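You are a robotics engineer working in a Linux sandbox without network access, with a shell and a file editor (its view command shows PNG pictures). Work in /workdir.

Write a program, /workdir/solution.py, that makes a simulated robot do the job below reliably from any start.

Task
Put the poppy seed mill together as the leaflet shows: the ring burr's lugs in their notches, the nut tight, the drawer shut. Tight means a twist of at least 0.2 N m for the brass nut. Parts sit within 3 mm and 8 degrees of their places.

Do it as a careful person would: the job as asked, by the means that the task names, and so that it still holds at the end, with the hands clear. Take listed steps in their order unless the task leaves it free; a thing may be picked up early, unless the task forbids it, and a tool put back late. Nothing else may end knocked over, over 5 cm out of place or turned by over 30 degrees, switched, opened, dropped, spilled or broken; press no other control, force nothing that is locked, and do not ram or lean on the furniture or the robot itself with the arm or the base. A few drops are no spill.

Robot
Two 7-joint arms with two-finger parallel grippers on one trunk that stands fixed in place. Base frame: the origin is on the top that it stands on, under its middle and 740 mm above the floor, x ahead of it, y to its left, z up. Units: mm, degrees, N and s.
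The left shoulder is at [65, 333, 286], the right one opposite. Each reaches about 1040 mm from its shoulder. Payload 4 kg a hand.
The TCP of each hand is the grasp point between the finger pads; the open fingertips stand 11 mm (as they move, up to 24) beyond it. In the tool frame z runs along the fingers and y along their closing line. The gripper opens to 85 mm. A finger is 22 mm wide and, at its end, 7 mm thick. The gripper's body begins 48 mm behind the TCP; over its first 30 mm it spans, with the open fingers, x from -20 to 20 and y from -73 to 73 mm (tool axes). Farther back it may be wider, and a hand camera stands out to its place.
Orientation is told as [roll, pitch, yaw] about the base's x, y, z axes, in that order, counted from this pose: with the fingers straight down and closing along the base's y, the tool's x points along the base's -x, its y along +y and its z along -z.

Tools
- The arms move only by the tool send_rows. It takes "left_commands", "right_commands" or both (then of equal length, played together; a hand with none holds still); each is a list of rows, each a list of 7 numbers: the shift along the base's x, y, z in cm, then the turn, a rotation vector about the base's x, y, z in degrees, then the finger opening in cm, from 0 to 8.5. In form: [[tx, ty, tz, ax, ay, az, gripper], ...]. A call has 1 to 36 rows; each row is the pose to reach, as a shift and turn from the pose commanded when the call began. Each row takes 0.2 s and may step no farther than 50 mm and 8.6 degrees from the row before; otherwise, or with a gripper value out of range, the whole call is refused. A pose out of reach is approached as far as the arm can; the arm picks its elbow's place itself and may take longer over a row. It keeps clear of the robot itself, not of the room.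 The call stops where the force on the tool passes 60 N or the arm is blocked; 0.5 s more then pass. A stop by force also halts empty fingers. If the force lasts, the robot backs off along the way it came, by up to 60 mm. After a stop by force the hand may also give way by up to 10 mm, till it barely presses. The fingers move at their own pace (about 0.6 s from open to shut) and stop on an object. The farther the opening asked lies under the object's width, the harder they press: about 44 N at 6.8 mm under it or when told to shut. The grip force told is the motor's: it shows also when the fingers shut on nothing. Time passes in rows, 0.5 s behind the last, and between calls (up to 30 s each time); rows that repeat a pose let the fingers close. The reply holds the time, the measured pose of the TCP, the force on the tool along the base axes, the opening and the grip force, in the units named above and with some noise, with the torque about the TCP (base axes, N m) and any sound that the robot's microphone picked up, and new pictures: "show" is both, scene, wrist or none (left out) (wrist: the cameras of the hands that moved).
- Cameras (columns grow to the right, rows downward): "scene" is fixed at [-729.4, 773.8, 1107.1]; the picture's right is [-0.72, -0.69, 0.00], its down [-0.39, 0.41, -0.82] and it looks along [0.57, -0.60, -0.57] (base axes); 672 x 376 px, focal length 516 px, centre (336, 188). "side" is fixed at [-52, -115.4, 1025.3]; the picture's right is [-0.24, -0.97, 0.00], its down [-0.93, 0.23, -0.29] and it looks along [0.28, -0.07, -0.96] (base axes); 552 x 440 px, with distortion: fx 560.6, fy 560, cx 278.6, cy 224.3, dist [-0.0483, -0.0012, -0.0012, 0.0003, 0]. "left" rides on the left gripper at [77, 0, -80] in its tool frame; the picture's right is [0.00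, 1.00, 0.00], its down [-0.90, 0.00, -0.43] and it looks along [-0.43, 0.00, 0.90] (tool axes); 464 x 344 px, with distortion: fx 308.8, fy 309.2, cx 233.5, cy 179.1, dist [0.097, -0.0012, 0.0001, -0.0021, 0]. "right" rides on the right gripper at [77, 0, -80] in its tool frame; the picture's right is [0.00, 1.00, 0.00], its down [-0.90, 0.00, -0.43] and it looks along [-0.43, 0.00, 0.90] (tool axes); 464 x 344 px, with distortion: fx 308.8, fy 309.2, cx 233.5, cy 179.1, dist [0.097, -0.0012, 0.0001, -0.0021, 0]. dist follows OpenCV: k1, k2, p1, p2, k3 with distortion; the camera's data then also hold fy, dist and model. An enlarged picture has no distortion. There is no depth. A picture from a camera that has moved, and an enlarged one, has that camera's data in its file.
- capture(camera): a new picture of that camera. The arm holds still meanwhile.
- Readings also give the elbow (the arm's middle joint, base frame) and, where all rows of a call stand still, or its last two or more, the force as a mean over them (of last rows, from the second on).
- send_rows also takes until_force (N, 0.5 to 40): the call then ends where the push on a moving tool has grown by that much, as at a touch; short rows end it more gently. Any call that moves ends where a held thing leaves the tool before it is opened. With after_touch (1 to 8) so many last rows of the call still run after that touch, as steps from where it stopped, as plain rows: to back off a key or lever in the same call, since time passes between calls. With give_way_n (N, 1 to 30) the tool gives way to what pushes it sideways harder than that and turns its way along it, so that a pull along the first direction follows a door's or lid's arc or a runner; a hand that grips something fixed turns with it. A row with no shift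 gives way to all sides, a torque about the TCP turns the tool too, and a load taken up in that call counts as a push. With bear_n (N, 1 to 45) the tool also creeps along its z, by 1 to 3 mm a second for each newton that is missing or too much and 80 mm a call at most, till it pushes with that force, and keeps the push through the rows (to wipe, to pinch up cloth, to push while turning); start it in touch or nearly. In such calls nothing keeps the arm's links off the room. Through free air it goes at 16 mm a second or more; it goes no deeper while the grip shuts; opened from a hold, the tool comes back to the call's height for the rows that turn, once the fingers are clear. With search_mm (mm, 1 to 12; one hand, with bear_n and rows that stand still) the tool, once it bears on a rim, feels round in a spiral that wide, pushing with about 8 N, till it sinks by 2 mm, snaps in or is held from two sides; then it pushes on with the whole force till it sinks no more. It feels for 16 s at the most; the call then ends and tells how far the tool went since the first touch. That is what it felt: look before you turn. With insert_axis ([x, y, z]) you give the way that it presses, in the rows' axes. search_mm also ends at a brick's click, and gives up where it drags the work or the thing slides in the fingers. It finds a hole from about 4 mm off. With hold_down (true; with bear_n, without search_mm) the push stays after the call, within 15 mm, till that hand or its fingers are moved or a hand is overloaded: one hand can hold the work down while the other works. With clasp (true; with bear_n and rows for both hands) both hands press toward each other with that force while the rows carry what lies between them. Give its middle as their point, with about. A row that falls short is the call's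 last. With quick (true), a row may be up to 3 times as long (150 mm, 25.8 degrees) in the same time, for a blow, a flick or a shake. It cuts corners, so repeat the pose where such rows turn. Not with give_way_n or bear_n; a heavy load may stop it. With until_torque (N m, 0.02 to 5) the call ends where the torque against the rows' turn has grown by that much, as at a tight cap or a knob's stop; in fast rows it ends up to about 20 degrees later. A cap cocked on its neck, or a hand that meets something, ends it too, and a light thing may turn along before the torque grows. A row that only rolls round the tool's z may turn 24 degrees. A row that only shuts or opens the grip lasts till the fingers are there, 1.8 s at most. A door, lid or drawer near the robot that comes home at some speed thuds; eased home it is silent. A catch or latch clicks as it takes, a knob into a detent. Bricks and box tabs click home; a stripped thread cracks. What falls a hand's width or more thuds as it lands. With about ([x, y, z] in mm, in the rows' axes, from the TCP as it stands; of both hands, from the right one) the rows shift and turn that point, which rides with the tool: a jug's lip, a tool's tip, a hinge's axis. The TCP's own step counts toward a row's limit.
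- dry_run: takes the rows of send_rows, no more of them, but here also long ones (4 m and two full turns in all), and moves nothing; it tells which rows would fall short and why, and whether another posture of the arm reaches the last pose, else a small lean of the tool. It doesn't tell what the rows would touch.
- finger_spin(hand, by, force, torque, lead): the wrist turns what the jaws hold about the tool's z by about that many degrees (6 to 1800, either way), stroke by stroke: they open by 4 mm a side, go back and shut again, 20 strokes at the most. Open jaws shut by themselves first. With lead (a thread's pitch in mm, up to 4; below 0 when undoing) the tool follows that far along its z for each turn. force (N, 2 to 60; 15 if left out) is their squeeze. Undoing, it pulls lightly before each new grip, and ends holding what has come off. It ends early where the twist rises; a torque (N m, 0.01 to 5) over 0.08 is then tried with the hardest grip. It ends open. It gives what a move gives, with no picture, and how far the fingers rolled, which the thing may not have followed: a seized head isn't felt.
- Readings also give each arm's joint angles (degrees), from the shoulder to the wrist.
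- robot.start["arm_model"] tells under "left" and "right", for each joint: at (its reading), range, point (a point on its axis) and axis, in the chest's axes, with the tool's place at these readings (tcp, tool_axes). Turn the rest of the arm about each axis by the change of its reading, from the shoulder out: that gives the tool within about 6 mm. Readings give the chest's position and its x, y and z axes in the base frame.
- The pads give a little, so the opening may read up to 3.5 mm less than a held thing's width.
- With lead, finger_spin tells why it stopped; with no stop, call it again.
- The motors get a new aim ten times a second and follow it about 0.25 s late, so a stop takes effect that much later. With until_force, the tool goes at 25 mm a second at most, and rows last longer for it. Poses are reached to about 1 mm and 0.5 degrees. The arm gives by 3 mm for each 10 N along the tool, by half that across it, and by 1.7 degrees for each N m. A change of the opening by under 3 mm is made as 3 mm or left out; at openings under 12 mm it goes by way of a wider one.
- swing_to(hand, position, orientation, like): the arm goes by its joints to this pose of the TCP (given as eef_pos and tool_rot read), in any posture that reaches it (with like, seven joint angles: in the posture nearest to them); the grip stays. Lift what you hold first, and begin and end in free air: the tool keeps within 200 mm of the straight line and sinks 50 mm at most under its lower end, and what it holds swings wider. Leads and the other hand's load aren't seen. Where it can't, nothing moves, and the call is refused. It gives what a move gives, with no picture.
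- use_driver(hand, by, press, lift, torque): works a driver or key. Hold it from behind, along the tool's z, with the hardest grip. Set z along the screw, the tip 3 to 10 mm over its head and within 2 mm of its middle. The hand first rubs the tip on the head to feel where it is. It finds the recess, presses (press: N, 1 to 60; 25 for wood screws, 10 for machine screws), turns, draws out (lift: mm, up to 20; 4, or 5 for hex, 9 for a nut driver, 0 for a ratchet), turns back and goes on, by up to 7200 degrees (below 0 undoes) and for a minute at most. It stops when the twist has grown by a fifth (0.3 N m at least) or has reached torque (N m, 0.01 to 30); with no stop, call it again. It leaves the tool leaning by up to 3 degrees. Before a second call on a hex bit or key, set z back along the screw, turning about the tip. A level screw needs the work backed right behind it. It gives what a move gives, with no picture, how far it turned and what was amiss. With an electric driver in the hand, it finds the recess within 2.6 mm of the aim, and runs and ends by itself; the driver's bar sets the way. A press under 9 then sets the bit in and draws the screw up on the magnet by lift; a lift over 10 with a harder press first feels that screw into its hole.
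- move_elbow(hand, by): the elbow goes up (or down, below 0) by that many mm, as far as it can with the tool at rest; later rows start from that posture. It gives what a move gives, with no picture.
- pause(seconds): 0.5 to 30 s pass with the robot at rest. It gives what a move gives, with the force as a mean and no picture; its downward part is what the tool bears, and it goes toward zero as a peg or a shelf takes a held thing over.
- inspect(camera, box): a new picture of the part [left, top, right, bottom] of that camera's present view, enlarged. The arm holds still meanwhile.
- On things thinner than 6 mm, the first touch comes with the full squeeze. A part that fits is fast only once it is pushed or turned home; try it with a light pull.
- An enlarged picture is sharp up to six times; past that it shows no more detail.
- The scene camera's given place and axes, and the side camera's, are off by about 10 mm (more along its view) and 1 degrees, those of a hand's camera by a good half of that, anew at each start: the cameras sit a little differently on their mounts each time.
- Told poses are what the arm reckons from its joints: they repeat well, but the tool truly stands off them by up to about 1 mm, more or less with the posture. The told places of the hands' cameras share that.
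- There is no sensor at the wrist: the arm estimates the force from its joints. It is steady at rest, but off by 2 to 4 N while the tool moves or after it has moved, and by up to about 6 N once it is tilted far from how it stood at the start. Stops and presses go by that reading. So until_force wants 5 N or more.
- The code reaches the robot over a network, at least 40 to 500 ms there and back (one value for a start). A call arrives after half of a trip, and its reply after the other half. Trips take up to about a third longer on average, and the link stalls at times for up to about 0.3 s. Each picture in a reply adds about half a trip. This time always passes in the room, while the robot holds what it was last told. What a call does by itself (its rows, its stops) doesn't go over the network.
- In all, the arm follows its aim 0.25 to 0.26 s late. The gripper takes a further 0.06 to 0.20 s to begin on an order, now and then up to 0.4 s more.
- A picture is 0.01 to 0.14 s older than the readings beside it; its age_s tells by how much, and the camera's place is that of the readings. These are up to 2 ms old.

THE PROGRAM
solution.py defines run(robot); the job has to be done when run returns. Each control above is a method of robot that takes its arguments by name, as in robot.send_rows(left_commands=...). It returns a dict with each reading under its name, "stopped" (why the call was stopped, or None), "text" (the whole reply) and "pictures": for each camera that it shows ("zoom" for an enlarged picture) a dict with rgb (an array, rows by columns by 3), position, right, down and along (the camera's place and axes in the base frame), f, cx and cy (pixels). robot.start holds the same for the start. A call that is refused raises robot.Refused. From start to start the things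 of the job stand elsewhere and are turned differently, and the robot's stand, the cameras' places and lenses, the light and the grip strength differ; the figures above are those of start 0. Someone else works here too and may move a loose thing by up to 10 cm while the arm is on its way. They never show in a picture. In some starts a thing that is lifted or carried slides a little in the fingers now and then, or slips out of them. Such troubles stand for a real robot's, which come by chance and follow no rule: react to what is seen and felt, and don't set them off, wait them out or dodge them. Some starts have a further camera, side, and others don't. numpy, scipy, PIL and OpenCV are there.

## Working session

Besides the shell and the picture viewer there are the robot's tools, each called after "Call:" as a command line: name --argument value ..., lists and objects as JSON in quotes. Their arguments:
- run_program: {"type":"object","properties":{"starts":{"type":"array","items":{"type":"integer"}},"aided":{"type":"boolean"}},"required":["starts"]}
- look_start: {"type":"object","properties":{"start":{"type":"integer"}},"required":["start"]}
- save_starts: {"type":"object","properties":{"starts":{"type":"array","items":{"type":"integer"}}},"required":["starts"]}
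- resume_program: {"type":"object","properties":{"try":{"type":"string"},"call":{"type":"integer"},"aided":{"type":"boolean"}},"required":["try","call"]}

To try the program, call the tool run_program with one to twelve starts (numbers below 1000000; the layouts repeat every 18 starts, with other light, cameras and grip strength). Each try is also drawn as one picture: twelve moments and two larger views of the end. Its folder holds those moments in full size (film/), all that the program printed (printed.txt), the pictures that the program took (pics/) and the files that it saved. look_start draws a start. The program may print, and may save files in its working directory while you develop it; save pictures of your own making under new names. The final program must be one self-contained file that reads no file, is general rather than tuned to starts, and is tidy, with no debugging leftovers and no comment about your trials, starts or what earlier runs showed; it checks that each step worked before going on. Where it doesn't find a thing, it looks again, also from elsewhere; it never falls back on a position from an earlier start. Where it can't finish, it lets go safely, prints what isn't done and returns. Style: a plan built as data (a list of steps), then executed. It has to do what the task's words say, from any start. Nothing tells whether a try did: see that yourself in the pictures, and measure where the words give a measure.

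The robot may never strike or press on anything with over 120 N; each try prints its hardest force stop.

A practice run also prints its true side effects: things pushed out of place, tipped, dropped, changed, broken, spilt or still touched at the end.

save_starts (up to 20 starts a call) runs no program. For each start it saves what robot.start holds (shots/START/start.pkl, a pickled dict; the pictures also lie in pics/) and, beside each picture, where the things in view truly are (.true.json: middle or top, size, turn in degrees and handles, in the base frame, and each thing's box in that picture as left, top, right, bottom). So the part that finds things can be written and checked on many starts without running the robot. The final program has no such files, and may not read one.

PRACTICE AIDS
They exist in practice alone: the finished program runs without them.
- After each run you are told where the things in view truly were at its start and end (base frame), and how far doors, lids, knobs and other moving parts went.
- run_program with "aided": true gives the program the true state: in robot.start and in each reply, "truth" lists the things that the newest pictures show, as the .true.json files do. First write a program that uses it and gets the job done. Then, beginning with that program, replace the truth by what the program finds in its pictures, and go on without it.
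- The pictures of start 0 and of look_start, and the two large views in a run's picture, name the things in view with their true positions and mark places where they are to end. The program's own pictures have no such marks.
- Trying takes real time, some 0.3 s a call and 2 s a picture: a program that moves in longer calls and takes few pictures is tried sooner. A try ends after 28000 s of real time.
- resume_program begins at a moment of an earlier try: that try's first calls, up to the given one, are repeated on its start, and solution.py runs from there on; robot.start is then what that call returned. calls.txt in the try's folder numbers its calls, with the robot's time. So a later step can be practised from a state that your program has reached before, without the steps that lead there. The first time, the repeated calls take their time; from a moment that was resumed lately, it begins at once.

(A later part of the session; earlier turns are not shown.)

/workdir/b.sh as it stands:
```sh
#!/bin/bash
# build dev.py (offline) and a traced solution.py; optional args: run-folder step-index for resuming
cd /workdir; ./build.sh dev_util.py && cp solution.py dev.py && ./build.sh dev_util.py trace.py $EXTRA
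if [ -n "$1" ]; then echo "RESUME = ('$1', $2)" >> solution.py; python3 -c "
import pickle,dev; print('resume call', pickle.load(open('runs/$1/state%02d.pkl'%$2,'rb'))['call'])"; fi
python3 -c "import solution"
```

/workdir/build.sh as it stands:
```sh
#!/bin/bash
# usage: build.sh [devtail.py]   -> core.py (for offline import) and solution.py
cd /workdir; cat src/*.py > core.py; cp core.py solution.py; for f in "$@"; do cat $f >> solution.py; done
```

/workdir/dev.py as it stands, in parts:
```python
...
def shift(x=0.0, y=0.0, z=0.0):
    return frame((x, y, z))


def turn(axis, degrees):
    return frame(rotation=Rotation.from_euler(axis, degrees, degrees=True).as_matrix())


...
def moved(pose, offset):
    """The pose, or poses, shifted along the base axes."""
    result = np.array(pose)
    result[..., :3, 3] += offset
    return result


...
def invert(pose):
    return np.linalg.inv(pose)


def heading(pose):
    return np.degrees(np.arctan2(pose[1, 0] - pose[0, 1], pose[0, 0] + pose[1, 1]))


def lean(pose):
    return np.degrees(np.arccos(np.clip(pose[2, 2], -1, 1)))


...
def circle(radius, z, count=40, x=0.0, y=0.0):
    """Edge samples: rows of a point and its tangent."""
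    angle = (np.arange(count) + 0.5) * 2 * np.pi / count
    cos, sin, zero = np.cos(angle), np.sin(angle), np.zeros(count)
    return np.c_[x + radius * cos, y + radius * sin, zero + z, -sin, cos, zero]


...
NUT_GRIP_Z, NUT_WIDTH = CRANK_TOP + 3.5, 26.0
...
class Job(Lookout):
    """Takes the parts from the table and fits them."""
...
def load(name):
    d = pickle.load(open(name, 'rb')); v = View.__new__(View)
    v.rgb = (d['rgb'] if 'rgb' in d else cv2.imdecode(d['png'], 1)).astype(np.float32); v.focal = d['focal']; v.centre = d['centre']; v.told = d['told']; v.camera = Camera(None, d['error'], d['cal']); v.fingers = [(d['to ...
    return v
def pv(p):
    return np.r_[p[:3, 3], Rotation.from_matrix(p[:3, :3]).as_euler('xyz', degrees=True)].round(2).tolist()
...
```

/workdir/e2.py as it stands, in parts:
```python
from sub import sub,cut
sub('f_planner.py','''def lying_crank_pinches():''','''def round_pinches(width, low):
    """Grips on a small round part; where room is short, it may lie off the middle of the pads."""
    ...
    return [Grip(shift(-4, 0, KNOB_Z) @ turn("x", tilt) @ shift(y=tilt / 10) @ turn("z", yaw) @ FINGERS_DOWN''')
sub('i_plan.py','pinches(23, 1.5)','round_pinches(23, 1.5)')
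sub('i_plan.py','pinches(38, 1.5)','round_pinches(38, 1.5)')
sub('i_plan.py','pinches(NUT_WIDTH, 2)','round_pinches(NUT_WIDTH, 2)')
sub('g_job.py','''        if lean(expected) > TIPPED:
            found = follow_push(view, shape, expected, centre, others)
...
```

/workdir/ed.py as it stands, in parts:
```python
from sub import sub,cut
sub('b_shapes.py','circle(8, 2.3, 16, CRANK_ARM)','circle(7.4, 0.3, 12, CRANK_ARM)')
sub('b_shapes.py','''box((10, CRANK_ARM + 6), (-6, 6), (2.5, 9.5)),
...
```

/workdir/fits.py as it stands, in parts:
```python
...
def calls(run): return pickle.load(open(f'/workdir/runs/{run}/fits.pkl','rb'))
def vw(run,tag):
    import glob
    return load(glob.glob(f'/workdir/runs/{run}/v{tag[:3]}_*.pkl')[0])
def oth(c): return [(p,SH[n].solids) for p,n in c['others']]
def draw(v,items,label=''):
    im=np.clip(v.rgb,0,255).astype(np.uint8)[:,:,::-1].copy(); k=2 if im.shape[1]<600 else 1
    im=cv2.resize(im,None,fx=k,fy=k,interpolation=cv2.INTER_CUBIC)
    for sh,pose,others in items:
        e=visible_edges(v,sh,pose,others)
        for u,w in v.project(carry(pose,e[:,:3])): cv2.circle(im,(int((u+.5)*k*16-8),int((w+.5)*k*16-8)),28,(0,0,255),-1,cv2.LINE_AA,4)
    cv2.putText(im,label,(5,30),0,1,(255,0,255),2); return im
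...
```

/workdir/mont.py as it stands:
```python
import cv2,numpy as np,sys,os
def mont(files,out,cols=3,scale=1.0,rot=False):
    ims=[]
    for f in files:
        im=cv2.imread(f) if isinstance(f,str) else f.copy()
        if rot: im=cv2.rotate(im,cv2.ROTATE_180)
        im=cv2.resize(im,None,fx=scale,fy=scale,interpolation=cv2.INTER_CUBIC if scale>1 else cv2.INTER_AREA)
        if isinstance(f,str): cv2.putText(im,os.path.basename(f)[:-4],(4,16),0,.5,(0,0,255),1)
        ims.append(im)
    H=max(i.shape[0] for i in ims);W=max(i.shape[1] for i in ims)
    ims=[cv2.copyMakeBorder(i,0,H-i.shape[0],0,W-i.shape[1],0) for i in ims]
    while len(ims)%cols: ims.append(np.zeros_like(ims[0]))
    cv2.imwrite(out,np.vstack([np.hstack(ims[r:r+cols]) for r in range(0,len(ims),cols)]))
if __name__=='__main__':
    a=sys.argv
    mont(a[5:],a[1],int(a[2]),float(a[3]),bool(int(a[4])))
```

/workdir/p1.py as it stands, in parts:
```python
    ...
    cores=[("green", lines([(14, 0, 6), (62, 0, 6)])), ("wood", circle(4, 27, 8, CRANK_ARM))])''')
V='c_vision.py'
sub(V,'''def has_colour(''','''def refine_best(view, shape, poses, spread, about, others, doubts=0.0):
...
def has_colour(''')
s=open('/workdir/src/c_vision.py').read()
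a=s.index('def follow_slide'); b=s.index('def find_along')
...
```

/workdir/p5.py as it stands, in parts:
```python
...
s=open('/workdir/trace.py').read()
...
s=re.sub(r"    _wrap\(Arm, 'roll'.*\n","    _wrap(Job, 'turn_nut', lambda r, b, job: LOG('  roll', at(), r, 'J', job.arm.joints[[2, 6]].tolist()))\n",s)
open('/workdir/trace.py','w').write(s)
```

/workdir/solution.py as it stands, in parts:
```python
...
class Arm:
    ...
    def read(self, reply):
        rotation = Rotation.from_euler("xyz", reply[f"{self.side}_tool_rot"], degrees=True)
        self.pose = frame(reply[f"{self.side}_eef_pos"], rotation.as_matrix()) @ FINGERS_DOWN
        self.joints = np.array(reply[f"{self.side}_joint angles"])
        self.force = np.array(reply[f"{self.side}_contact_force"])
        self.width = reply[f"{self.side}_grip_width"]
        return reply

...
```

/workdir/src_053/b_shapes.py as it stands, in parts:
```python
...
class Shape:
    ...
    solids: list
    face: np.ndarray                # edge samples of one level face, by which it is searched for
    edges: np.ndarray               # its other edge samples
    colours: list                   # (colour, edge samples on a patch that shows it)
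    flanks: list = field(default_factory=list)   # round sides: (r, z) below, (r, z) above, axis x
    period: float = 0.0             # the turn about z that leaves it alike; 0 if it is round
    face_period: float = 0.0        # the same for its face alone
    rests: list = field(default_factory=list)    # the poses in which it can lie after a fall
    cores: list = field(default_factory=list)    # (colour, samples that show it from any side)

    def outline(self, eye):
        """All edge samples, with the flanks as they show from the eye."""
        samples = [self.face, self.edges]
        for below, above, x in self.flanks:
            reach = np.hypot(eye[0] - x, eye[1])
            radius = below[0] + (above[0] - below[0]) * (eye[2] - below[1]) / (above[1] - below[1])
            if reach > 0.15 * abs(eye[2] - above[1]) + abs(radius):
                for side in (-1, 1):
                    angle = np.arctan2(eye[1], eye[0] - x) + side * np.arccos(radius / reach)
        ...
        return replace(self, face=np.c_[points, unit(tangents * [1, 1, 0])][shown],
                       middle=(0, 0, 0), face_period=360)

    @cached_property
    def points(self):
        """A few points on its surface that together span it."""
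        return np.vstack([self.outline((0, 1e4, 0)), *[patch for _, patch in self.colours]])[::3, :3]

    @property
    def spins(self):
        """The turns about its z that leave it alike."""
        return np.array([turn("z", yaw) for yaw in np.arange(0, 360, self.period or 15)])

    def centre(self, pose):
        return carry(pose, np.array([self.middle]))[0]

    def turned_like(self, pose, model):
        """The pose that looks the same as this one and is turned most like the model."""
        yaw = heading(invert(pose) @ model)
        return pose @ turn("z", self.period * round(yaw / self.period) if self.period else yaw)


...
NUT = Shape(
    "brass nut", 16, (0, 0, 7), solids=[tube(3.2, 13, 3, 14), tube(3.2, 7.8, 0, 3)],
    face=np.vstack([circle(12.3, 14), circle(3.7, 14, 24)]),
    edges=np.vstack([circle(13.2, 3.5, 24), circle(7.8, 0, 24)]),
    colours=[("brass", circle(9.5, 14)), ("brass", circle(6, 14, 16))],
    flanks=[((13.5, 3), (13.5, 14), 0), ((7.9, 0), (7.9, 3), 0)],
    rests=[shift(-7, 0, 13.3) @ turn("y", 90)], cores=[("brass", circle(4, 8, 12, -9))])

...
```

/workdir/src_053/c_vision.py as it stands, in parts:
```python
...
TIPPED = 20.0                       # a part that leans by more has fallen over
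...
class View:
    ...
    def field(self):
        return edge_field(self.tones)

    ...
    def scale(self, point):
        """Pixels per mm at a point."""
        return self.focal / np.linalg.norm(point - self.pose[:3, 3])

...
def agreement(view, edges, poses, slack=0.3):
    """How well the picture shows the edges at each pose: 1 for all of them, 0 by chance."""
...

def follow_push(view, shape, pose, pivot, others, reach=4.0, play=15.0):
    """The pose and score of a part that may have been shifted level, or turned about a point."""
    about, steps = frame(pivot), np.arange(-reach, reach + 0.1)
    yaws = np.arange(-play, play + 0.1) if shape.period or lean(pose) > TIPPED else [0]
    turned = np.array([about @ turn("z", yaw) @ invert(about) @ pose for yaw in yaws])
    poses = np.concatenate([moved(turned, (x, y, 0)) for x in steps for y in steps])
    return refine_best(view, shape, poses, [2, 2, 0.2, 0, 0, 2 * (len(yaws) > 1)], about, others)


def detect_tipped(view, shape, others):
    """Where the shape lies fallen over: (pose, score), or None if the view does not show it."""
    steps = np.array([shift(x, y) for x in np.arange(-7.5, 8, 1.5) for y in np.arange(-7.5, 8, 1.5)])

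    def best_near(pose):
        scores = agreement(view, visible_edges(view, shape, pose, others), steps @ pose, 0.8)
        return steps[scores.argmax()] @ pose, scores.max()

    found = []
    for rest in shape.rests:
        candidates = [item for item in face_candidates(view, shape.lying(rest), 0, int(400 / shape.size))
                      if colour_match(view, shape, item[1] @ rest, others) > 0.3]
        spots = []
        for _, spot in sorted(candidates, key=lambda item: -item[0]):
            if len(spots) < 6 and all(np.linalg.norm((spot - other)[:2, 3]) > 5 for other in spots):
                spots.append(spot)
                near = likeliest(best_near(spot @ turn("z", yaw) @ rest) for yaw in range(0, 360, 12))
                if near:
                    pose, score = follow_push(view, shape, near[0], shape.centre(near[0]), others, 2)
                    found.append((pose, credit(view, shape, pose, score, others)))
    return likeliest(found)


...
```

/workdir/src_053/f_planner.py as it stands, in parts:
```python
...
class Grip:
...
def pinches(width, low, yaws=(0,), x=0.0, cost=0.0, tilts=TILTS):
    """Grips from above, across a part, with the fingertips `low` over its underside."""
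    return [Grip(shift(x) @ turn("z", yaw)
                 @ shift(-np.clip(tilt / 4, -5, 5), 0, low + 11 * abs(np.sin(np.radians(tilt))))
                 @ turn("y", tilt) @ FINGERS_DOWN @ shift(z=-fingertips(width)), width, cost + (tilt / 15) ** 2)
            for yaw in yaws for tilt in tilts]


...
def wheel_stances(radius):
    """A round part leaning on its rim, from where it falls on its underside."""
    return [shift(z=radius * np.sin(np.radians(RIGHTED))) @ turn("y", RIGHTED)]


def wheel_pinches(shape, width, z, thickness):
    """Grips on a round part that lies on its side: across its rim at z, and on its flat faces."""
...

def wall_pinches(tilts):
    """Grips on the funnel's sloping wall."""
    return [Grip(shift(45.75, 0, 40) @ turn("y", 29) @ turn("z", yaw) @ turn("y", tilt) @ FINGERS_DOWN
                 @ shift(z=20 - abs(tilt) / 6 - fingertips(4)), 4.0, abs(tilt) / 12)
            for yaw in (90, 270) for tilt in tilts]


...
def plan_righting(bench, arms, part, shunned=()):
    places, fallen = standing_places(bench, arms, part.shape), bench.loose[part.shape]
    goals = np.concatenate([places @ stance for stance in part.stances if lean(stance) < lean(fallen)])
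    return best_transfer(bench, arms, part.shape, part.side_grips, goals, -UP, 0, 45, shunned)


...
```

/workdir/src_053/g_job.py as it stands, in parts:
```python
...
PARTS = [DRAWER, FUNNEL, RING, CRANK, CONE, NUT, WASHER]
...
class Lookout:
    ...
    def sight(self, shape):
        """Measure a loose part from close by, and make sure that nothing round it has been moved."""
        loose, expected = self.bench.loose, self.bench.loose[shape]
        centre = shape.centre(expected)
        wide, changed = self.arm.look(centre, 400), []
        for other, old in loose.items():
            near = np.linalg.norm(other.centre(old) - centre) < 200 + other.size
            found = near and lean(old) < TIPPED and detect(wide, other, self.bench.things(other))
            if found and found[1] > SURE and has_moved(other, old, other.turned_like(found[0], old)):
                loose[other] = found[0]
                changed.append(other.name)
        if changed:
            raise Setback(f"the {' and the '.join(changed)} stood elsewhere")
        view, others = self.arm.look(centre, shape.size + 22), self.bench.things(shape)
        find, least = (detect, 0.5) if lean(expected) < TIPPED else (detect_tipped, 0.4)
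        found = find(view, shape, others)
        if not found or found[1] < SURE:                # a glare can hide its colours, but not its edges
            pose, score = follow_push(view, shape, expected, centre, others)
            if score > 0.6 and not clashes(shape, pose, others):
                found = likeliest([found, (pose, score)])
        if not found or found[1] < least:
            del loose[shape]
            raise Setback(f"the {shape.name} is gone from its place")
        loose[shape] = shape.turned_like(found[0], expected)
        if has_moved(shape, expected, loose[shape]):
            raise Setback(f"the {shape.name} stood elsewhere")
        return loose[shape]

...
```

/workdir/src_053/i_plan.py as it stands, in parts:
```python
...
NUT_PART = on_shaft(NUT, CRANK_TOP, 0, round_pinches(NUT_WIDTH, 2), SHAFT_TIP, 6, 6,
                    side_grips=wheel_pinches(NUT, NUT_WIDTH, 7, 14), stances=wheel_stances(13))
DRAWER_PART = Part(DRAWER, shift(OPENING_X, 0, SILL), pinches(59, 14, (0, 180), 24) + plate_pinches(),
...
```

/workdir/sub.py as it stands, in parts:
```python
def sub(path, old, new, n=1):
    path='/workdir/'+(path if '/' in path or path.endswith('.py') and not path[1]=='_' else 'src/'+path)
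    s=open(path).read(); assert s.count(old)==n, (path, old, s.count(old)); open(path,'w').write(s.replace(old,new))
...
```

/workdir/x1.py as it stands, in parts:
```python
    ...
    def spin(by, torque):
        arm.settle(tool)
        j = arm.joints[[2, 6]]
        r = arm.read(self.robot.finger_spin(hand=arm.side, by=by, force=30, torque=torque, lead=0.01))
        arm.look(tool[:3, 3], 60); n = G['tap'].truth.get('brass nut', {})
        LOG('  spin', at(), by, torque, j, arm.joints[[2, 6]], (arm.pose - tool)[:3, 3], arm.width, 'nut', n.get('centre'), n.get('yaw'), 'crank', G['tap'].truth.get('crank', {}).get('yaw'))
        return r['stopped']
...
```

```bash
cd /workdir; python3 - <<'E'
from sub import sub
sub('b_shapes.py','''    cores: list = field(default_factory=list)    # (colour, samples that show it from any side)
''','''    cores: list = field(default_factory=list)    # (colour, samples that show it from any side)
    underside: np.ndarray = None    # edge samples that show only if it stands upside down
''')
sub('b_shapes.py','''    def centre(self, pose):''','''    @property
    def upside_down(self):
        return shift(z=2 * self.middle[2]) @ turn("x", 180)

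    def centre(self, pose):''')
sub('b_shapes.py','''cores=[("brass", circle(4, 8, 12, -9))])''','''cores=[("brass", circle(4, 8, 12, -9))],
    underside=circle(7.8, 0, 24))''')
sub('c_vision.py','''def follow_push(''','''def as_it_stands(view, shape, pose):
    """The pose of a part that looks upright, turned over if a close view shows its underside."""
    if shape.underside is None or lean(pose) > TIPPED:
        return pose
    over, steps = pose @ shape.upside_down, np.arange(-2, 2.1, 0.5)
    poses = np.array([moved(over, (x, y, 0)) for x in steps for y in steps])
    return over if agreement(view, shape.underside, poses).max() > 0.62 else pose


def follow_push(''')
sub('g_job.py','''(detect, 0.5) if lean(expected) < TIPPED else (detect_tipped, 0.4)''','''(detect_tipped, 0.4) if TIPPED < lean(expected) < 175 else (detect, 0.5)''')
sub('g_job.py','''shape.turned_like(found[0], expected)
        if has_moved''','''shape.turned_like(as_it_stands(view, shape, found[0]), expected)
        if has_moved''')
sub('f_planner.py','''def wall_pinches(''','''def overturned_pinches(shape, width):
    """Slanting grips on a round part that stands upside down; it is laid on its side first."""
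    return [Grip(invert(shape.upside_down) @ grip.tool, width, (lean(grip.tool) - 138) ** 2 / 200)
            for grip in pinches(width, 1.5, tilts=(32, -32, 42, -42, 52, -52))]


def wall_pinches(''')
sub('i_plan.py','''side_grips=wheel_pinches(NUT, NUT_WIDTH, 7, 14), stances=wheel_stances(13))''','''side_grips=wheel_pinches(NUT, NUT_WIDTH, 7, 14) + overturned_pinches(NUT, NUT_WIDTH),
                    stances=[*wheel_stances(13), shift(z=14.2) @ turn("y", 95)])''')
E
./b.sh; cat > t48.py <<'E'
from dev import *
import time
class R: pass
st=pickle.load(open('runs/053_start479/state10.pkl','rb'))
r=R(); r.start=st['start']; r.Refused=KeyError
job=Job(r); b=job.bench; shapes={s.name:s for s in PARTS}
b.mill,b.easel,b.work_area=st['mill'],st['easel'],st['work_area']
b.loose={shapes[n]:p for n,p in st['loose'].items()}; b.fitted={shapes[n]:p for n,p in st['fitted'].items()}
arms=[job.arms['right'],job.arms['left']]
for xy in [(268,-506),(412,-231),(364,-318),(300,-380),(200,-300)]:
    b.loose[NUT]=shift(*xy)@NUT.upside_down
    t0=time.time(); t=plan_righting(b,arms,NUT_PART)
    print(xy, t and (round(t.cost,1),t.arm.side,'pick lean %.0f'%(180-lean(t.source@t.spin@t.grip.tool)),'put lean %.0f'%(180-lean(t.goal@t.grip.tool)),pv(t.goal)), '%.0fs'%(time.time()-t0))
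    if t:
        b.loose[NUT]=moved(turn('z',heading(t.goal@turn('y',-95))),t.goal[:3,3]*[1,1,0])@NUT.rests[0]
        t=plan_righting(b,arms,NUT_PART); print('    then',t and (round(t.cost,1),t.arm.side,round(lean(t.goal))))
E
python3 t48.py; sed -n 236,256p runs/053_start479/calls.txt | cut -c1-120
```

```text
(268, -506) (np.float64(0.5), 'left', 'pick lean 42', 'put lean 43', [340.0, -310.0, 14.2, 180.0, 85.0, 150.0]) 3s
    then (np.float64(0.4), 'right', 48)
(412, -231) (np.float64(1.4), 'left', 'pick lean 32', 'put lean 53', [280.0, -370.0, 14.2, 180.0, 85.0, 60.0]) 3s
    then (np.float64(2.9), 'right', 48)
(364, -318) (np.float64(1.4), 'left', 'pick lean 32', 'put lean 53', [280.0, -370.0, 14.2, 180.0, 85.0, 60.0]) 3s
    then (np.float64(2.9), 'right', 48)
(300, -380) (np.float64(0.7), 'left', 'pick lean 42', 'put lean 43', [340.0, -310.0, 14.2, 180.0, 85.0, 150.0]) 2s
    then (np.float64(0.4), 'right', 48)
(200, -300) None 2s
236 575.8 s send_rows
237 577.3 s send_rows
238 577.4 s inspect
239 579.4 s send_rows
240 579.6 s inspect
241 581.8 s send_rows
242 583.0 s send_rows
243 584.6 s send_rows
244 599.5 s swing_to
245 599.6 s inspect
246 602.9 s swing_to
247 603.7 s send_rows
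248 603.9 s inspect
249 604.1 s inspect
250 604.3 s inspect
251 604.6 s inspect
252 617.8 s send_rows
253 618.7 s send_rows
254 625.4 s swing_to
255 627.2 s send_rows
256 627.4 s inspect
```

```bash
cd /workdir; ./b.sh 053_start479 10
```

```text
resume call 227
```

Call:
resume_program --try "053_start479" --call 247

```text
start 479: the program ran to its end; ended at 1690 s after 434 calls; force stops 0; side effects: none; picture: runs/054_start479/film.png
truly, at the start (base frame, mm): thrust washer middle [124.0, -605.0, 4.0], turned -170.0 degrees; cone burr middle [343.0, -355.0, 13.0], turned -73.0 degrees; ring burr middle [258.0, -641.0, 17.0], turned 60.0 degrees; brass funnel middle [417.0, -244.0, 20.0], turned -140.0 degrees; crank middle [229.0, -534.0, 21.0], turned 149.0 degrees; seed drawer middle [199.0, -291.0, 19.0], turned 143.0 degrees; brass nut middle [295.0, -424.0, 7.0], turned -19.0 degrees; gingerbread tree middle [460.0, -35.0, 50.0], turned -90.0 degrees; gingerbread tree middle [502.0, -35.0, 50.0], turned -90.0 degrees; gingerbread man middle [418.0, -35.0, 44.0], turned -90.0 degrees; gingerbread fence middle [376.0, -35.0, 29.0], turned -90.0 degrees; sugar snowman middle [410.0, -125.0, 24.0], turned -90.0 degrees; biscuit rack middle [418.0, -35.0, 10.0], turned -90.0 degrees; gingerbread fence middle [334.0, -35.0, 29.0], turned -90.0 degrees; leaflet middle [634.0, 165.0, 133.0], turned -90.0 degrees; yellow gumdrop middle [275.0, -72.0, 9.0], turned -90.0 degrees
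truly, at the end (base frame, mm): thrust washer middle [420.0, -445.0, 62.0], turned -115.0 degrees; cone burr middle [420.0, -445.0, 79.0], turned -78.0 degrees; ring burr middle [420.0, -446.0, 75.0], turned 89.0 degrees; brass funnel middle [420.0, -445.0, 102.0], turned -152.0 degrees; crank middle [419.0, -483.0, 148.0], turned -91.0 degrees; seed drawer middle [400.0, -445.0, 27.0], turned -90.0 degrees; brass nut middle [420.0, -445.0, 147.0], turned -163.0 degrees; biscuit rack middle [435.0, 405.0, 10.0], turned -90.0 degrees
#233 t630 put the nut on the thread: the brass nut stood elsewhere
#240 t648 put the nut on the thread: the brass nut stood elsewhere
#256 t690 put the nut on the thread: the fingers shut on something else than the brass nut
#274 t725 put the nut on the thread: the brass nut stood elsewhere
#288 t764 put the nut on the thread: the fingers shut on something else than the brass nut
#306 t803 put the nut on the thread: the brass nut stood elsewhere
#322 t848 put the nut on the thread: the fingers shut on something else than the brass nut
#340 t889 put the nut on the thread: the brass nut stood elsewhere
#370 t955 put the nut on the thread: the brass nut has not stood up
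#566 t1483 put the drawer in its opening: the left arm was stopped: stopped in row 7 (left hand): the held thing left the tool; the commanded pose is now the measured one
#594 t1531 put the drawer in its opening: the seed drawer has slid in the fingers
#659 t1679 The mill is put together.
```

```bash
cd /workdir; head -90 runs/054_start479/log.txt | cut -c1-200
```

```text
== #228 t605 put the nut on the thread cpu 1
take #228 t605 brass nut right cost 3.5 lean 12
  detect 000_r seed drawer None
  detect 000_r brass nut ([266.5, -503.4, -0.0, 0.0], 0.95)
!! #233 t630 put the nut on the thread: the brass nut stood elsewhere
take #235 t636 brass nut right cost 1.2 lean 12
  detect 001_r seed drawer None
  detect 001_r brass nut ([268.1, -506.0, -0.0, 0.0], 0.92)
  detect 002_r brass nut ([267.9, -505.8, -0.0, 0.0], 0.86)
!! #240 t648 put the nut on the thread: the brass nut stood elsewhere
take #242 t654 brass nut left cost 0.5 lean 138
  detect 003_l seed drawer None
  detect 004_l brass nut ([265.8, -499.9, -0.0, 0.0], 0.73)
!! #256 t690 put the nut on the thread: the fingers shut on something else than the brass nut
  mill 005_l [-0.1, 0.2, 0.1, 0.0, 0.0, -0.0]
  along 005_l brass nut [0.2, -0.3, 139.5, 0.4, -1.2, -0.0] 0.09
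  detect 006_l brass nut ([266.5, -518.3, 0.0, 0.0], 0.93)
  tipped 006_l brass nut None
take #266 t705 brass nut right cost 1.8 lean 12
  detect 007_r seed drawer None
  detect 007_r brass nut ([268.6, -517.9, -0.0, 0.0], 0.92)
  detect 008_r brass nut ([268.8, -518.1, -0.0, 0.0], 0.87)
!! #274 t725 put the nut on the thread: the brass nut stood elsewhere
take #276 t731 brass nut left cost 1.3 lean 138
  detect 009_l seed drawer None
  detect 010_l brass nut ([265.9, -512.5, -0.0, 0.0], 0.78)
!! #288 t764 put the nut on the thread: the fingers shut on something else than the brass nut
  mill 011_l [0.0, 0.1, 0.1, 0.0, 0.0, -0.0]
  along 011_l brass nut [0.2, -0.5, 139.6, 0.3, -0.5, -0.0] 0.1
  detect 012_l brass nut ([265.5, -533.2, 0.0, 0.0], 0.93)
  tipped 012_l brass nut None
take #298 t779 brass nut right cost 1.4 lean 12
  detect 013_r seed drawer None
  detect 013_r brass nut ([267.7, -535.2, 0.0, 0.0], 0.77)
  detect 014_r brass nut ([267.0, -535.0, 0.0, 0.0], 0.8)
!! #306 t803 put the nut on the thread: the brass nut stood elsewhere
take #308 t810 brass nut left cost 1.0 lean 138
  detect 015_l seed drawer None
  detect 016_l brass nut ([264.8, -527.4, -0.0, 0.0], 0.76)
!! #322 t848 put the nut on the thread: the fingers shut on something else than the brass nut
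  mill 017_l [-0.3, 0.1, 0.1, 0.0, 0.0, -0.0]
  along 017_l brass nut [-0.8, -0.3, 140.0, 0.1, -1.5, -0.0] 0.13
  detect 018_r brass nut ([267.3, -552.0, 0.0, 0.0], 0.96)
  tipped 018_r brass nut None
take #334 t870 brass nut right cost 0.7 lean 12
  detect 019_r seed drawer None
  detect 019_r brass nut ([269.4, -552.7, -0.0, 0.0], 0.92)
  detect 020_r brass nut ([269.2, -552.7, -0.0, 0.0], 0.87)
!! #340 t889 put the nut on the thread: the brass nut stood elsewhere
take #342 t895 brass nut left cost 1.9 lean 138
  detect 022_l brass nut ([267.1, -546.5, -0.0, 0.0], 0.72)
  push 023_l brass nut [6.1, 0.4, -6.0] 0.84
  slide 024_l brass nut [-0.2, 0.1, 0.0, 0.0, 0.0, -0.0] 0.84 w 26.0
  taken #357 t932 w 26.0 33.6 in hand [6.4, 0.3, -0.3, 0.2, -0.1, -5.6]
  feel #360 t942 left [-0.3, 0.6, -3.7] part [-139.1, 74.6, 14.0, 179.2, 85.7, 119.7] F [0.8, 2.5, 3.3]
set down #362 t945 1
  detect 025_l brass nut None
  tipped 025_l brass nut ([278.3, -371.7, 13.3, 59.1, 90.0, 0.0], 0.81)
!! #370 t955 put the nut on the thread: the brass nut has not stood up
take #372 t963 brass nut right cost 2.9 lean 90
  detect 026_r seed drawer ([218.8, -265.4, -0.0, -127.1], 0.69)
  tipped 027_r brass nut ([279.0, -370.4, 13.3, 59.1, 90.0, 0.0], 0.79)
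  push 028_r brass nut [0.3, -0.5, 0.0] 0.8
  slide 029_r brass nut [0.0, 0.5, 0.0, -0.0, 0.0, 0.1] 0.8 w 14.1
  taken #387 t1005 w 14.1 34.2 in hand [0.4, 0.3, -0.2, -1.4, -0.8, -0.1]
  feel #389 t1012 left [-0.3, 0.5, -1.9] part [-79.9, 133.8, 7.6, -0.0, 48.0, -120.2] F [-0.5, 1.2, 5.4]
set down #391 t1014 1
  detect 030_r brass nut ([342.1, -304.6, 0.0, 0.0], 0.93)
  tipped 030_r brass nut None
take #399 t1022 brass nut right cost 0.9 lean 12
  detect 031_r seed drawer None
  detect 031_r brass nut ([342.5, -305.3, -0.0, 0.0], 0.96)
  detect 032_r brass nut ([342.5, -305.3, -0.0, 0.0], 0.95)
  push 033_r brass nut [-0.1, -0.4, 0.0] 0.96
  slide 034_r brass nut [0.1, 0.0, 0.0, -0.0, 0.0, 0.0] 0.97 w 26.9
  taken #411 t1050 w 26.9 33.5 in hand [-0.4, -0.3, 0.0, -0.4, 0.1, 0.0]
  slide 035_r brass nut [-0.1, -0.2, 0.0, 0.0, 0.0, -0.0] 0.88 w 26.9
  feel #414 t1054 left [-0.2, -0.3, -0.2] part [0.4, 0.3, 164.2, -0.1, 0.4, 165.3] F [-0.7, 0.7, -0.7]
  feel #418 t1058 left [0.1, -0.1, -0.4] part [-0.1, -0.1, 158.4, 0.4, 0.2, 165.4] F [0.9, 0.3, 0.6]
  slide 036_r brass nut [0.4, -0.2, -0.0, 0.0, 0.0, -0.0] 0.86 w 26.9
  mill 037_r [-0.1, -0.2, -0.0, 0.0, 0.0, -0.2]
    #424 send_rows stopped in row 6 (right hand): the force on the tool changed by as much as was asked
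  feel #424 t1064 left [-0.9, 0.3, -2.8] part [0.9, -0.5, 145.8, -0.1, 0.3, 164.9] F [1.1, 0.5, 2.0]
  mill 038_r [0.4, -0.4, 0.1, 0.0, 0.0, 0.0]
  along 038_r brass nut [0.6, -0.5, 146.0, -0.2, -2.2, 0.0] 0.8
== #430 t1076 screw the nut tight cpu 113
  roll #439 t1098 False J [57.5, -87.1]
  roll #446 t1125 False J [58.0, -86.6]
  roll #454 t1153 False J [57.9, -88.1]
  roll #463 t1182 False J [58.2, -87.4]
```

```bash
cd /workdir; cat > t47.py <<'E'
from fits import *
import glob,sys
rows=[]; ims=[]
for f in sorted(glob.glob('runs/0[345]*_start*/fits.pkl')):
    run=f.split('/')[1]
    C=calls(run)
    for i,c in enumerate(C):
        if c['fn']=='detect' and c['shape']=='brass nut' and c['result']:
            try: v=vw(run,c['view'])
            except Exception: continue
            p=c['result'][0]; sc=v.scale(p[:3,3])
            if sc<2.2: continue
            q,s=follow_push(v,NUT,p@NUT.upside_down,NUT.centre(p),oth(c),8,0)
            a=agreement(v,NUT.underside,q[None])[0]
            rows.append((a,run,c['view'],sc,c['result'][1],s,*(q-p)[:2,3]))
            if run[:3]=='054' and c['view'][:3] in('002','004','010','022'): ims+=[draw(v,[(NUT,p,oth(c))],c['view']),draw(v,[(NUT,q,oth(c))],'over')]
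rows.sort(reverse=True)
print(len(rows))
for r in rows[:18]: print('%.2f %s %s scale %.1f det %.2f over %.2f shift %.1f %.1f'%r)
print(np.percentile([r[0] for r in rows],[5,50,90]))
mont(ims,'v/a.png',4,0.45)
E
time python3 t47.py
```

```text
147
0.96 053_start479 091_r scale 4.4 det 0.93 over 0.86 shift -0.3 -0.3
0.96 054_start479 008_r scale 4.4 det 0.87 over 0.91 shift -1.6 0.3
0.90 054_start479 002_r scale 4.4 det 0.86 over 0.88 shift -1.1 0.8
0.89 054_start479 020_r scale 4.4 det 0.87 over 0.89 shift -1.4 0.8
0.89 054_start479 014_r scale 4.4 det 0.80 over 0.88 shift -0.7 1.7
0.86 054_start479 010_l scale 4.6 det 0.78 over 0.86 shift 0.1 -5.2
0.85 054_start479 016_l scale 4.6 det 0.76 over 0.87 shift 0.2 -5.3
0.85 054_start479 004_l scale 4.6 det 0.73 over 0.86 shift 0.2 -5.2
0.84 053_start479 064_r scale 4.4 det 0.87 over 0.84 shift -0.8 0.5
0.82 054_start479 022_l scale 4.6 det 0.72 over 0.86 shift -0.0 -5.6
0.59 052_start456 065_l scale 4.4 det 0.94 over 0.56 shift 4.1 0.1
0.57 038_start385 001_l scale 4.4 det 0.90 over 0.72 shift -3.6 -1.9
0.54 037_start385 001_l scale 4.5 det 0.91 over 0.67 shift -3.8 -2.2
0.52 044_start413 064_l scale 4.4 det 0.97 over 0.55 shift 1.2 4.7
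0.52 031_start379 059_r scale 4.4 det 0.92 over 0.68 shift -0.1 3.3
0.51 041_start407 058_r scale 4.4 det 0.88 over 0.43 shift -1.1 4.9
0.50 049_start436 066_l scale 4.4 det 0.54 over 0.59 shift 1.6 5.7
0.49 039_start385 001_l scale 4.4 det 0.97 over 0.57 shift -4.5 0.1
[0.07 0.18 0.51]
real	0m23.151s
user	0m21.614s
sys	0m1.069s
```

View /workdir/v/a.png

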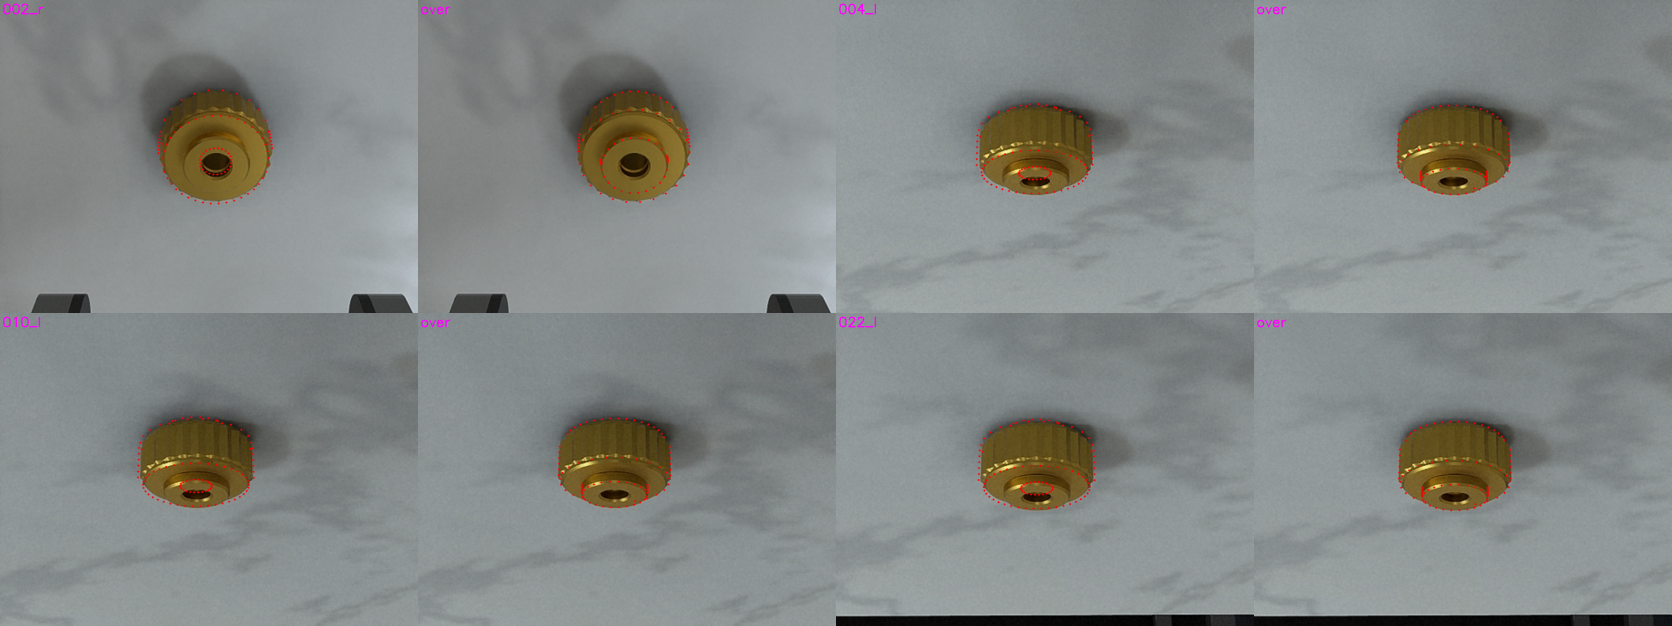

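```bash
cd /workdir; python3 - <<'E'
from sub import sub
s=open('src/c_vision.py').read()
a=s.index('def as_it_stands('); b=s.index('def follow_push(')
s=s[:a]+s[b:]
s=s.replace('def detect_tipped(','''def as_it_stands(view, shape, pose, others):
    """The pose of a part that looks upright, turned over if a close view shows its underside."""
    if shape.underside is None or lean(pose) > TIPPED:
        return pose
    over, score = follow_push(view, shape, pose @ shape.upside_down, shape.centre(pose), others, 8, 0)
    return over if min(score, agreement(view, shape.underside, over[None])[0]) > 0.7 else pose


def detect_tipped(''')
open('src/c_vision.py','w').write(s)
sub('g_job.py','as_it_stands(view, shape, found[0]), expected)','as_it_stands(view, shape, found[0], others), expected)')
E
./b.sh 053_start479 10; echo "del PLAN[11:]" >> solution.py
```

```text
resume call 227
```

Call:
resume_program --try "053_start479" --call 247

```text
start 479: the program ran to its end; ended at 853 s after 139 calls; force stops 0; side effects: none; picture: runs/055_start479/film.png
truly, at the start (base frame, mm): thrust washer middle [124.0, -605.0, 4.0], turned -170.0 degrees; cone burr middle [343.0, -355.0, 13.0], turned -73.0 degrees; ring burr middle [258.0, -641.0, 17.0], turned 60.0 degrees; brass funnel middle [417.0, -244.0, 20.0], turned -140.0 degrees; crank middle [229.0, -534.0, 21.0], turned 149.0 degrees; seed drawer middle [199.0, -291.0, 19.0], turned 143.0 degrees; brass nut middle [295.0, -424.0, 7.0], turned -19.0 degrees; gingerbread tree middle [460.0, -35.0, 50.0], turned -90.0 degrees; gingerbread tree middle [502.0, -35.0, 50.0], turned -90.0 degrees; gingerbread man middle [418.0, -35.0, 44.0], turned -90.0 degrees; gingerbread fence middle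 [376.0, -35.0, 29.0], turned -90.0 degrees; sugar snowman middle [410.0, -125.0, 24.0], turned -90.0 degrees; biscuit rack middle [418.0, -35.0, 10.0], turned -90.0 degrees; gingerbread fence middle [334.0, -35.0, 29.0], turned -90.0 degrees; leaflet middle [634.0, 165.0, 133.0], turned -90.0 degrees; yellow gumdrop middle [275.0, -72.0, 9.0], turned -90.0 degrees
truly, at the end (base frame, mm): cone burr middle [420.0, -445.0, 79.0], turned -78.0 degrees; ring burr middle [420.0, -446.0, 75.0], turned 89.0 degrees; brass funnel middle [420.0, -445.0, 102.0], turned -152.0 degrees; crank middle [420.0, -485.0, 145.0], turned -90.0 degrees; seed drawer middle [199.0, -291.0, 19.0], turned 143.0 degrees; brass nut middle [420.0, -445.0, 153.0], turned -179.0 degrees; gingerbread wall middle [414.0, 405.0, 40.0], turned -90.0 degrees; gingerbread roof middle [265.0, 372.0, 10.0], turned -90.0 degrees; biscuit rack middle [435.0, 405.0, 10.0], turned -90.0 degrees
#233 t629 put the nut on the thread: the brass nut stood elsewhere
#240 t647 put the nut on the thread: the brass nut stood elsewhere
#270 t709 put the nut on the thread: the brass nut has not stood up
#365 t848 The mill is put together.
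```

```bash
cd /workdir; head -40 runs/055_start479/log.txt | cut -c1-170; diff -r src_053 src
```

```text
== #228 t605 put the nut on the thread cpu 1
take #228 t605 brass nut right cost 3.5 lean 12
  detect 000_r seed drawer None
  detect 000_r brass nut ([266.5, -503.4, -0.0, 0.0], 0.95)
!! #233 t629 put the nut on the thread: the brass nut stood elsewhere
take #235 t635 brass nut right cost 1.2 lean 12
  detect 001_r seed drawer None
  detect 001_r brass nut ([267.7, -506.2, -0.0, 0.0], 0.89)
  detect 002_r brass nut ([267.9, -506.4, -0.0, 0.0], 0.81)
!! #240 t647 put the nut on the thread: the brass nut stood elsewhere
take #242 t654 brass nut left cost 0.5 lean 138
  detect 003_l seed drawer None
  detect 004_l brass nut ([265.6, -499.4, -0.0, 0.0], 0.76)
  push 005_l brass nut [2.3, 0.4, -3.0] 0.84
  slide 006_l brass nut [0.2, 0.2, 0.0, 0.0, 0.0, -0.0] 0.84 w 26.9
  taken #257 t689 w 26.9 33.5 in hand [2.0, 0.5, -0.4, -0.3, 0.3, -2.7]
  feel #260 t699 left [-0.2, 0.8, -2.3] part [-79.3, 134.6, 12.5, -179.4, 85.1, 150.9] F [2.4, 2.9, 2.5]
set down #262 t702 1
  detect 007_l brass nut None
  tipped 007_l brass nut ([337.0, -313.5, 13.3, 29.6, 90.0, 0.0], 0.83)
!! #270 t709 put the nut on the thread: the brass nut has not stood up
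take #272 t716 brass nut right cost 0.9 lean 69
  detect 008_r seed drawer None
  tipped 009_r brass nut ([338.0, -312.0, 13.3, 28.3, 90.0, 0.0], 0.81)
  push 010_r brass nut [-0.3, 1.2, 0.0] 0.82
  slide 011_r brass nut [0.0, 0.0, 0.0, 0.0, 0.0, -0.0] 0.82 w 26.9
  taken #287 t747 w 26.9 33.9 in hand [-0.2, 0.7, 0.1, 1.2, 0.2, -0.0]
    #289 send_rows stopped in row 10 (right hand): the force on the tool changed by as much as was asked
  feel #289 t755 left [-0.9, 0.3, -2.0] part [-79.3, 134.1, 7.7, -0.3, 48.1, -150.4] F [0.0, 1.2, 2.3]
set down #291 t758 1
  detect 012_r brass nut ([344.6, -301.7, 0.0, 0.0], 0.93)
  tipped 012_r brass nut None
take #299 t770 brass nut right cost 0.9 lean 12
  detect 013_r seed drawer None
  detect 013_r brass nut ([344.8, -302.4, -0.0, 0.0], 0.97)
  detect 014_r brass nut ([344.6, -302.5, -0.0, 0.0], 0.96)
  push 015_r brass nut [-0.4, -0.8, 0.0] 0.97
  slide 016_r brass nut [0.2, 0.4, 0.0, 0.0, 0.0, -0.0] 0.98 w 26.5
  taken #313 t796 w 26.5 34.5 in hand [-0.8, -0.3, -0.7, 0.0, 0.1, -0.3]
  slide 017_r brass nut [1.3, 0.2, -0.0, 0.0, -0.0, 0.0] 0.84 w 26.0
diff -r src_053/b_shapes.py src/b_shapes.py
18a19
>     underside: np.ndarray = None    # edge samples that show only if it stands upside down
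51a53,56
>     @property
>     def upside_down(self):
>         return shift(z=2 * self.middle[2]) @ turn("x", 180)
> 
152c157,158
<     rests=[shift(-7, 0, 13.3) @ turn("y", 90)], cores=[("brass", circle(4, 8, 12, -9))])
---
>     rests=[shift(-7, 0, 13.3) @ turn("y", 90)], cores=[("brass", circle(4, 8, 12, -9))],
>     underside=circle(7.8, 0, 24))
diff -r src_053/c_vision.py src/c_vision.py
341a342,349
> def as_it_stands(view, shape, pose, others):
>     """The pose of a part that looks upright, turned over if a close view shows its underside."""
>     if shape.underside is None or lean(pose) > TIPPED:
>         return pose
>     over, score = follow_push(view, shape, pose @ shape.upside_down, shape.centre(pose), others, 8, 0)
>     return over if min(score, agreement(view, shape.underside, over[None])[0]) > 0.7 else pose
> 
> 
diff -r src_053/f_planner.py src/f_planner.py
83a84,89
> def overturned_pinches(shape, width):
>     """Slanting grips on a round part that stands upside down; it is laid on its side first."""
>     return [Grip(invert(shape.upside_down) @ grip.tool, width, (lean(grip.tool) - 138) ** 2 / 200)
>             for grip in pinches(width, 1.5, tilts=(32, -32, 42, -42, 52, -52))]
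> 
> 
diff -r src_053/g_job.py src/g_job.py
177c177
<         find, least = (detect, 0.5) if lean(expected) < TIPPED else (detect_tipped, 0.4)
---
>         find, least = (detect_tipped, 0.4) if TIPPED < lean(expected) < 175 else (detect, 0.5)
186c186
<         loose[shape] = shape.turned_like(found[0], expected)
---
>         loose[shape] = shape.turned_like(as_it_stands(view, shape, found[0], others), expected)
diff -r src_053/i_plan.py src/i_plan.py
28c28,29
<                     side_grips=wheel_pinches(NUT, NUT_WIDTH, 7, 14), stances=wheel_stances(13))
---
>                     side_grips=wheel_pinches(NUT, NUT_WIDTH, 7, 14) + overturned_pinches(NUT, NUT_WIDTH),
>                     stances=[*wheel_stances(13), shift(z=14.2) @ turn("y", 95)])
```

```bash
cd /workdir; cp -r src src_055; ./build.sh; wc -l solution.py; awk 'length>120{print FILENAME": "FNR}' solution.py; grep -nE "open\(|pickle|truth|LOG|RESUME|imwrite|runs/|TODO" solution.py; python3 -c "import solution; print(len(solution.PLAN))"; python3 -m pyflakes solution.py 2>&1 | head; tail -14 solution.py; md5sum solution.py
```

```text
1948 solution.py
14
python3.13: No module named pyflakes
]


def run(robot):
    job = Job(robot)
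    for index, step in enumerate(PLAN):
        if not job.carry_out(step):
            print("Not done: " + "; ".join(undone.what for undone in PLAN[index:]) + ".")
            break
    else:
        print("The mill is put together.")
    if job.arm:
        with suppress(*job.mishaps):
            job.park(job.arm)
23bfc3a4f5552f7c201a184a8dc4cf53  solution.py
```

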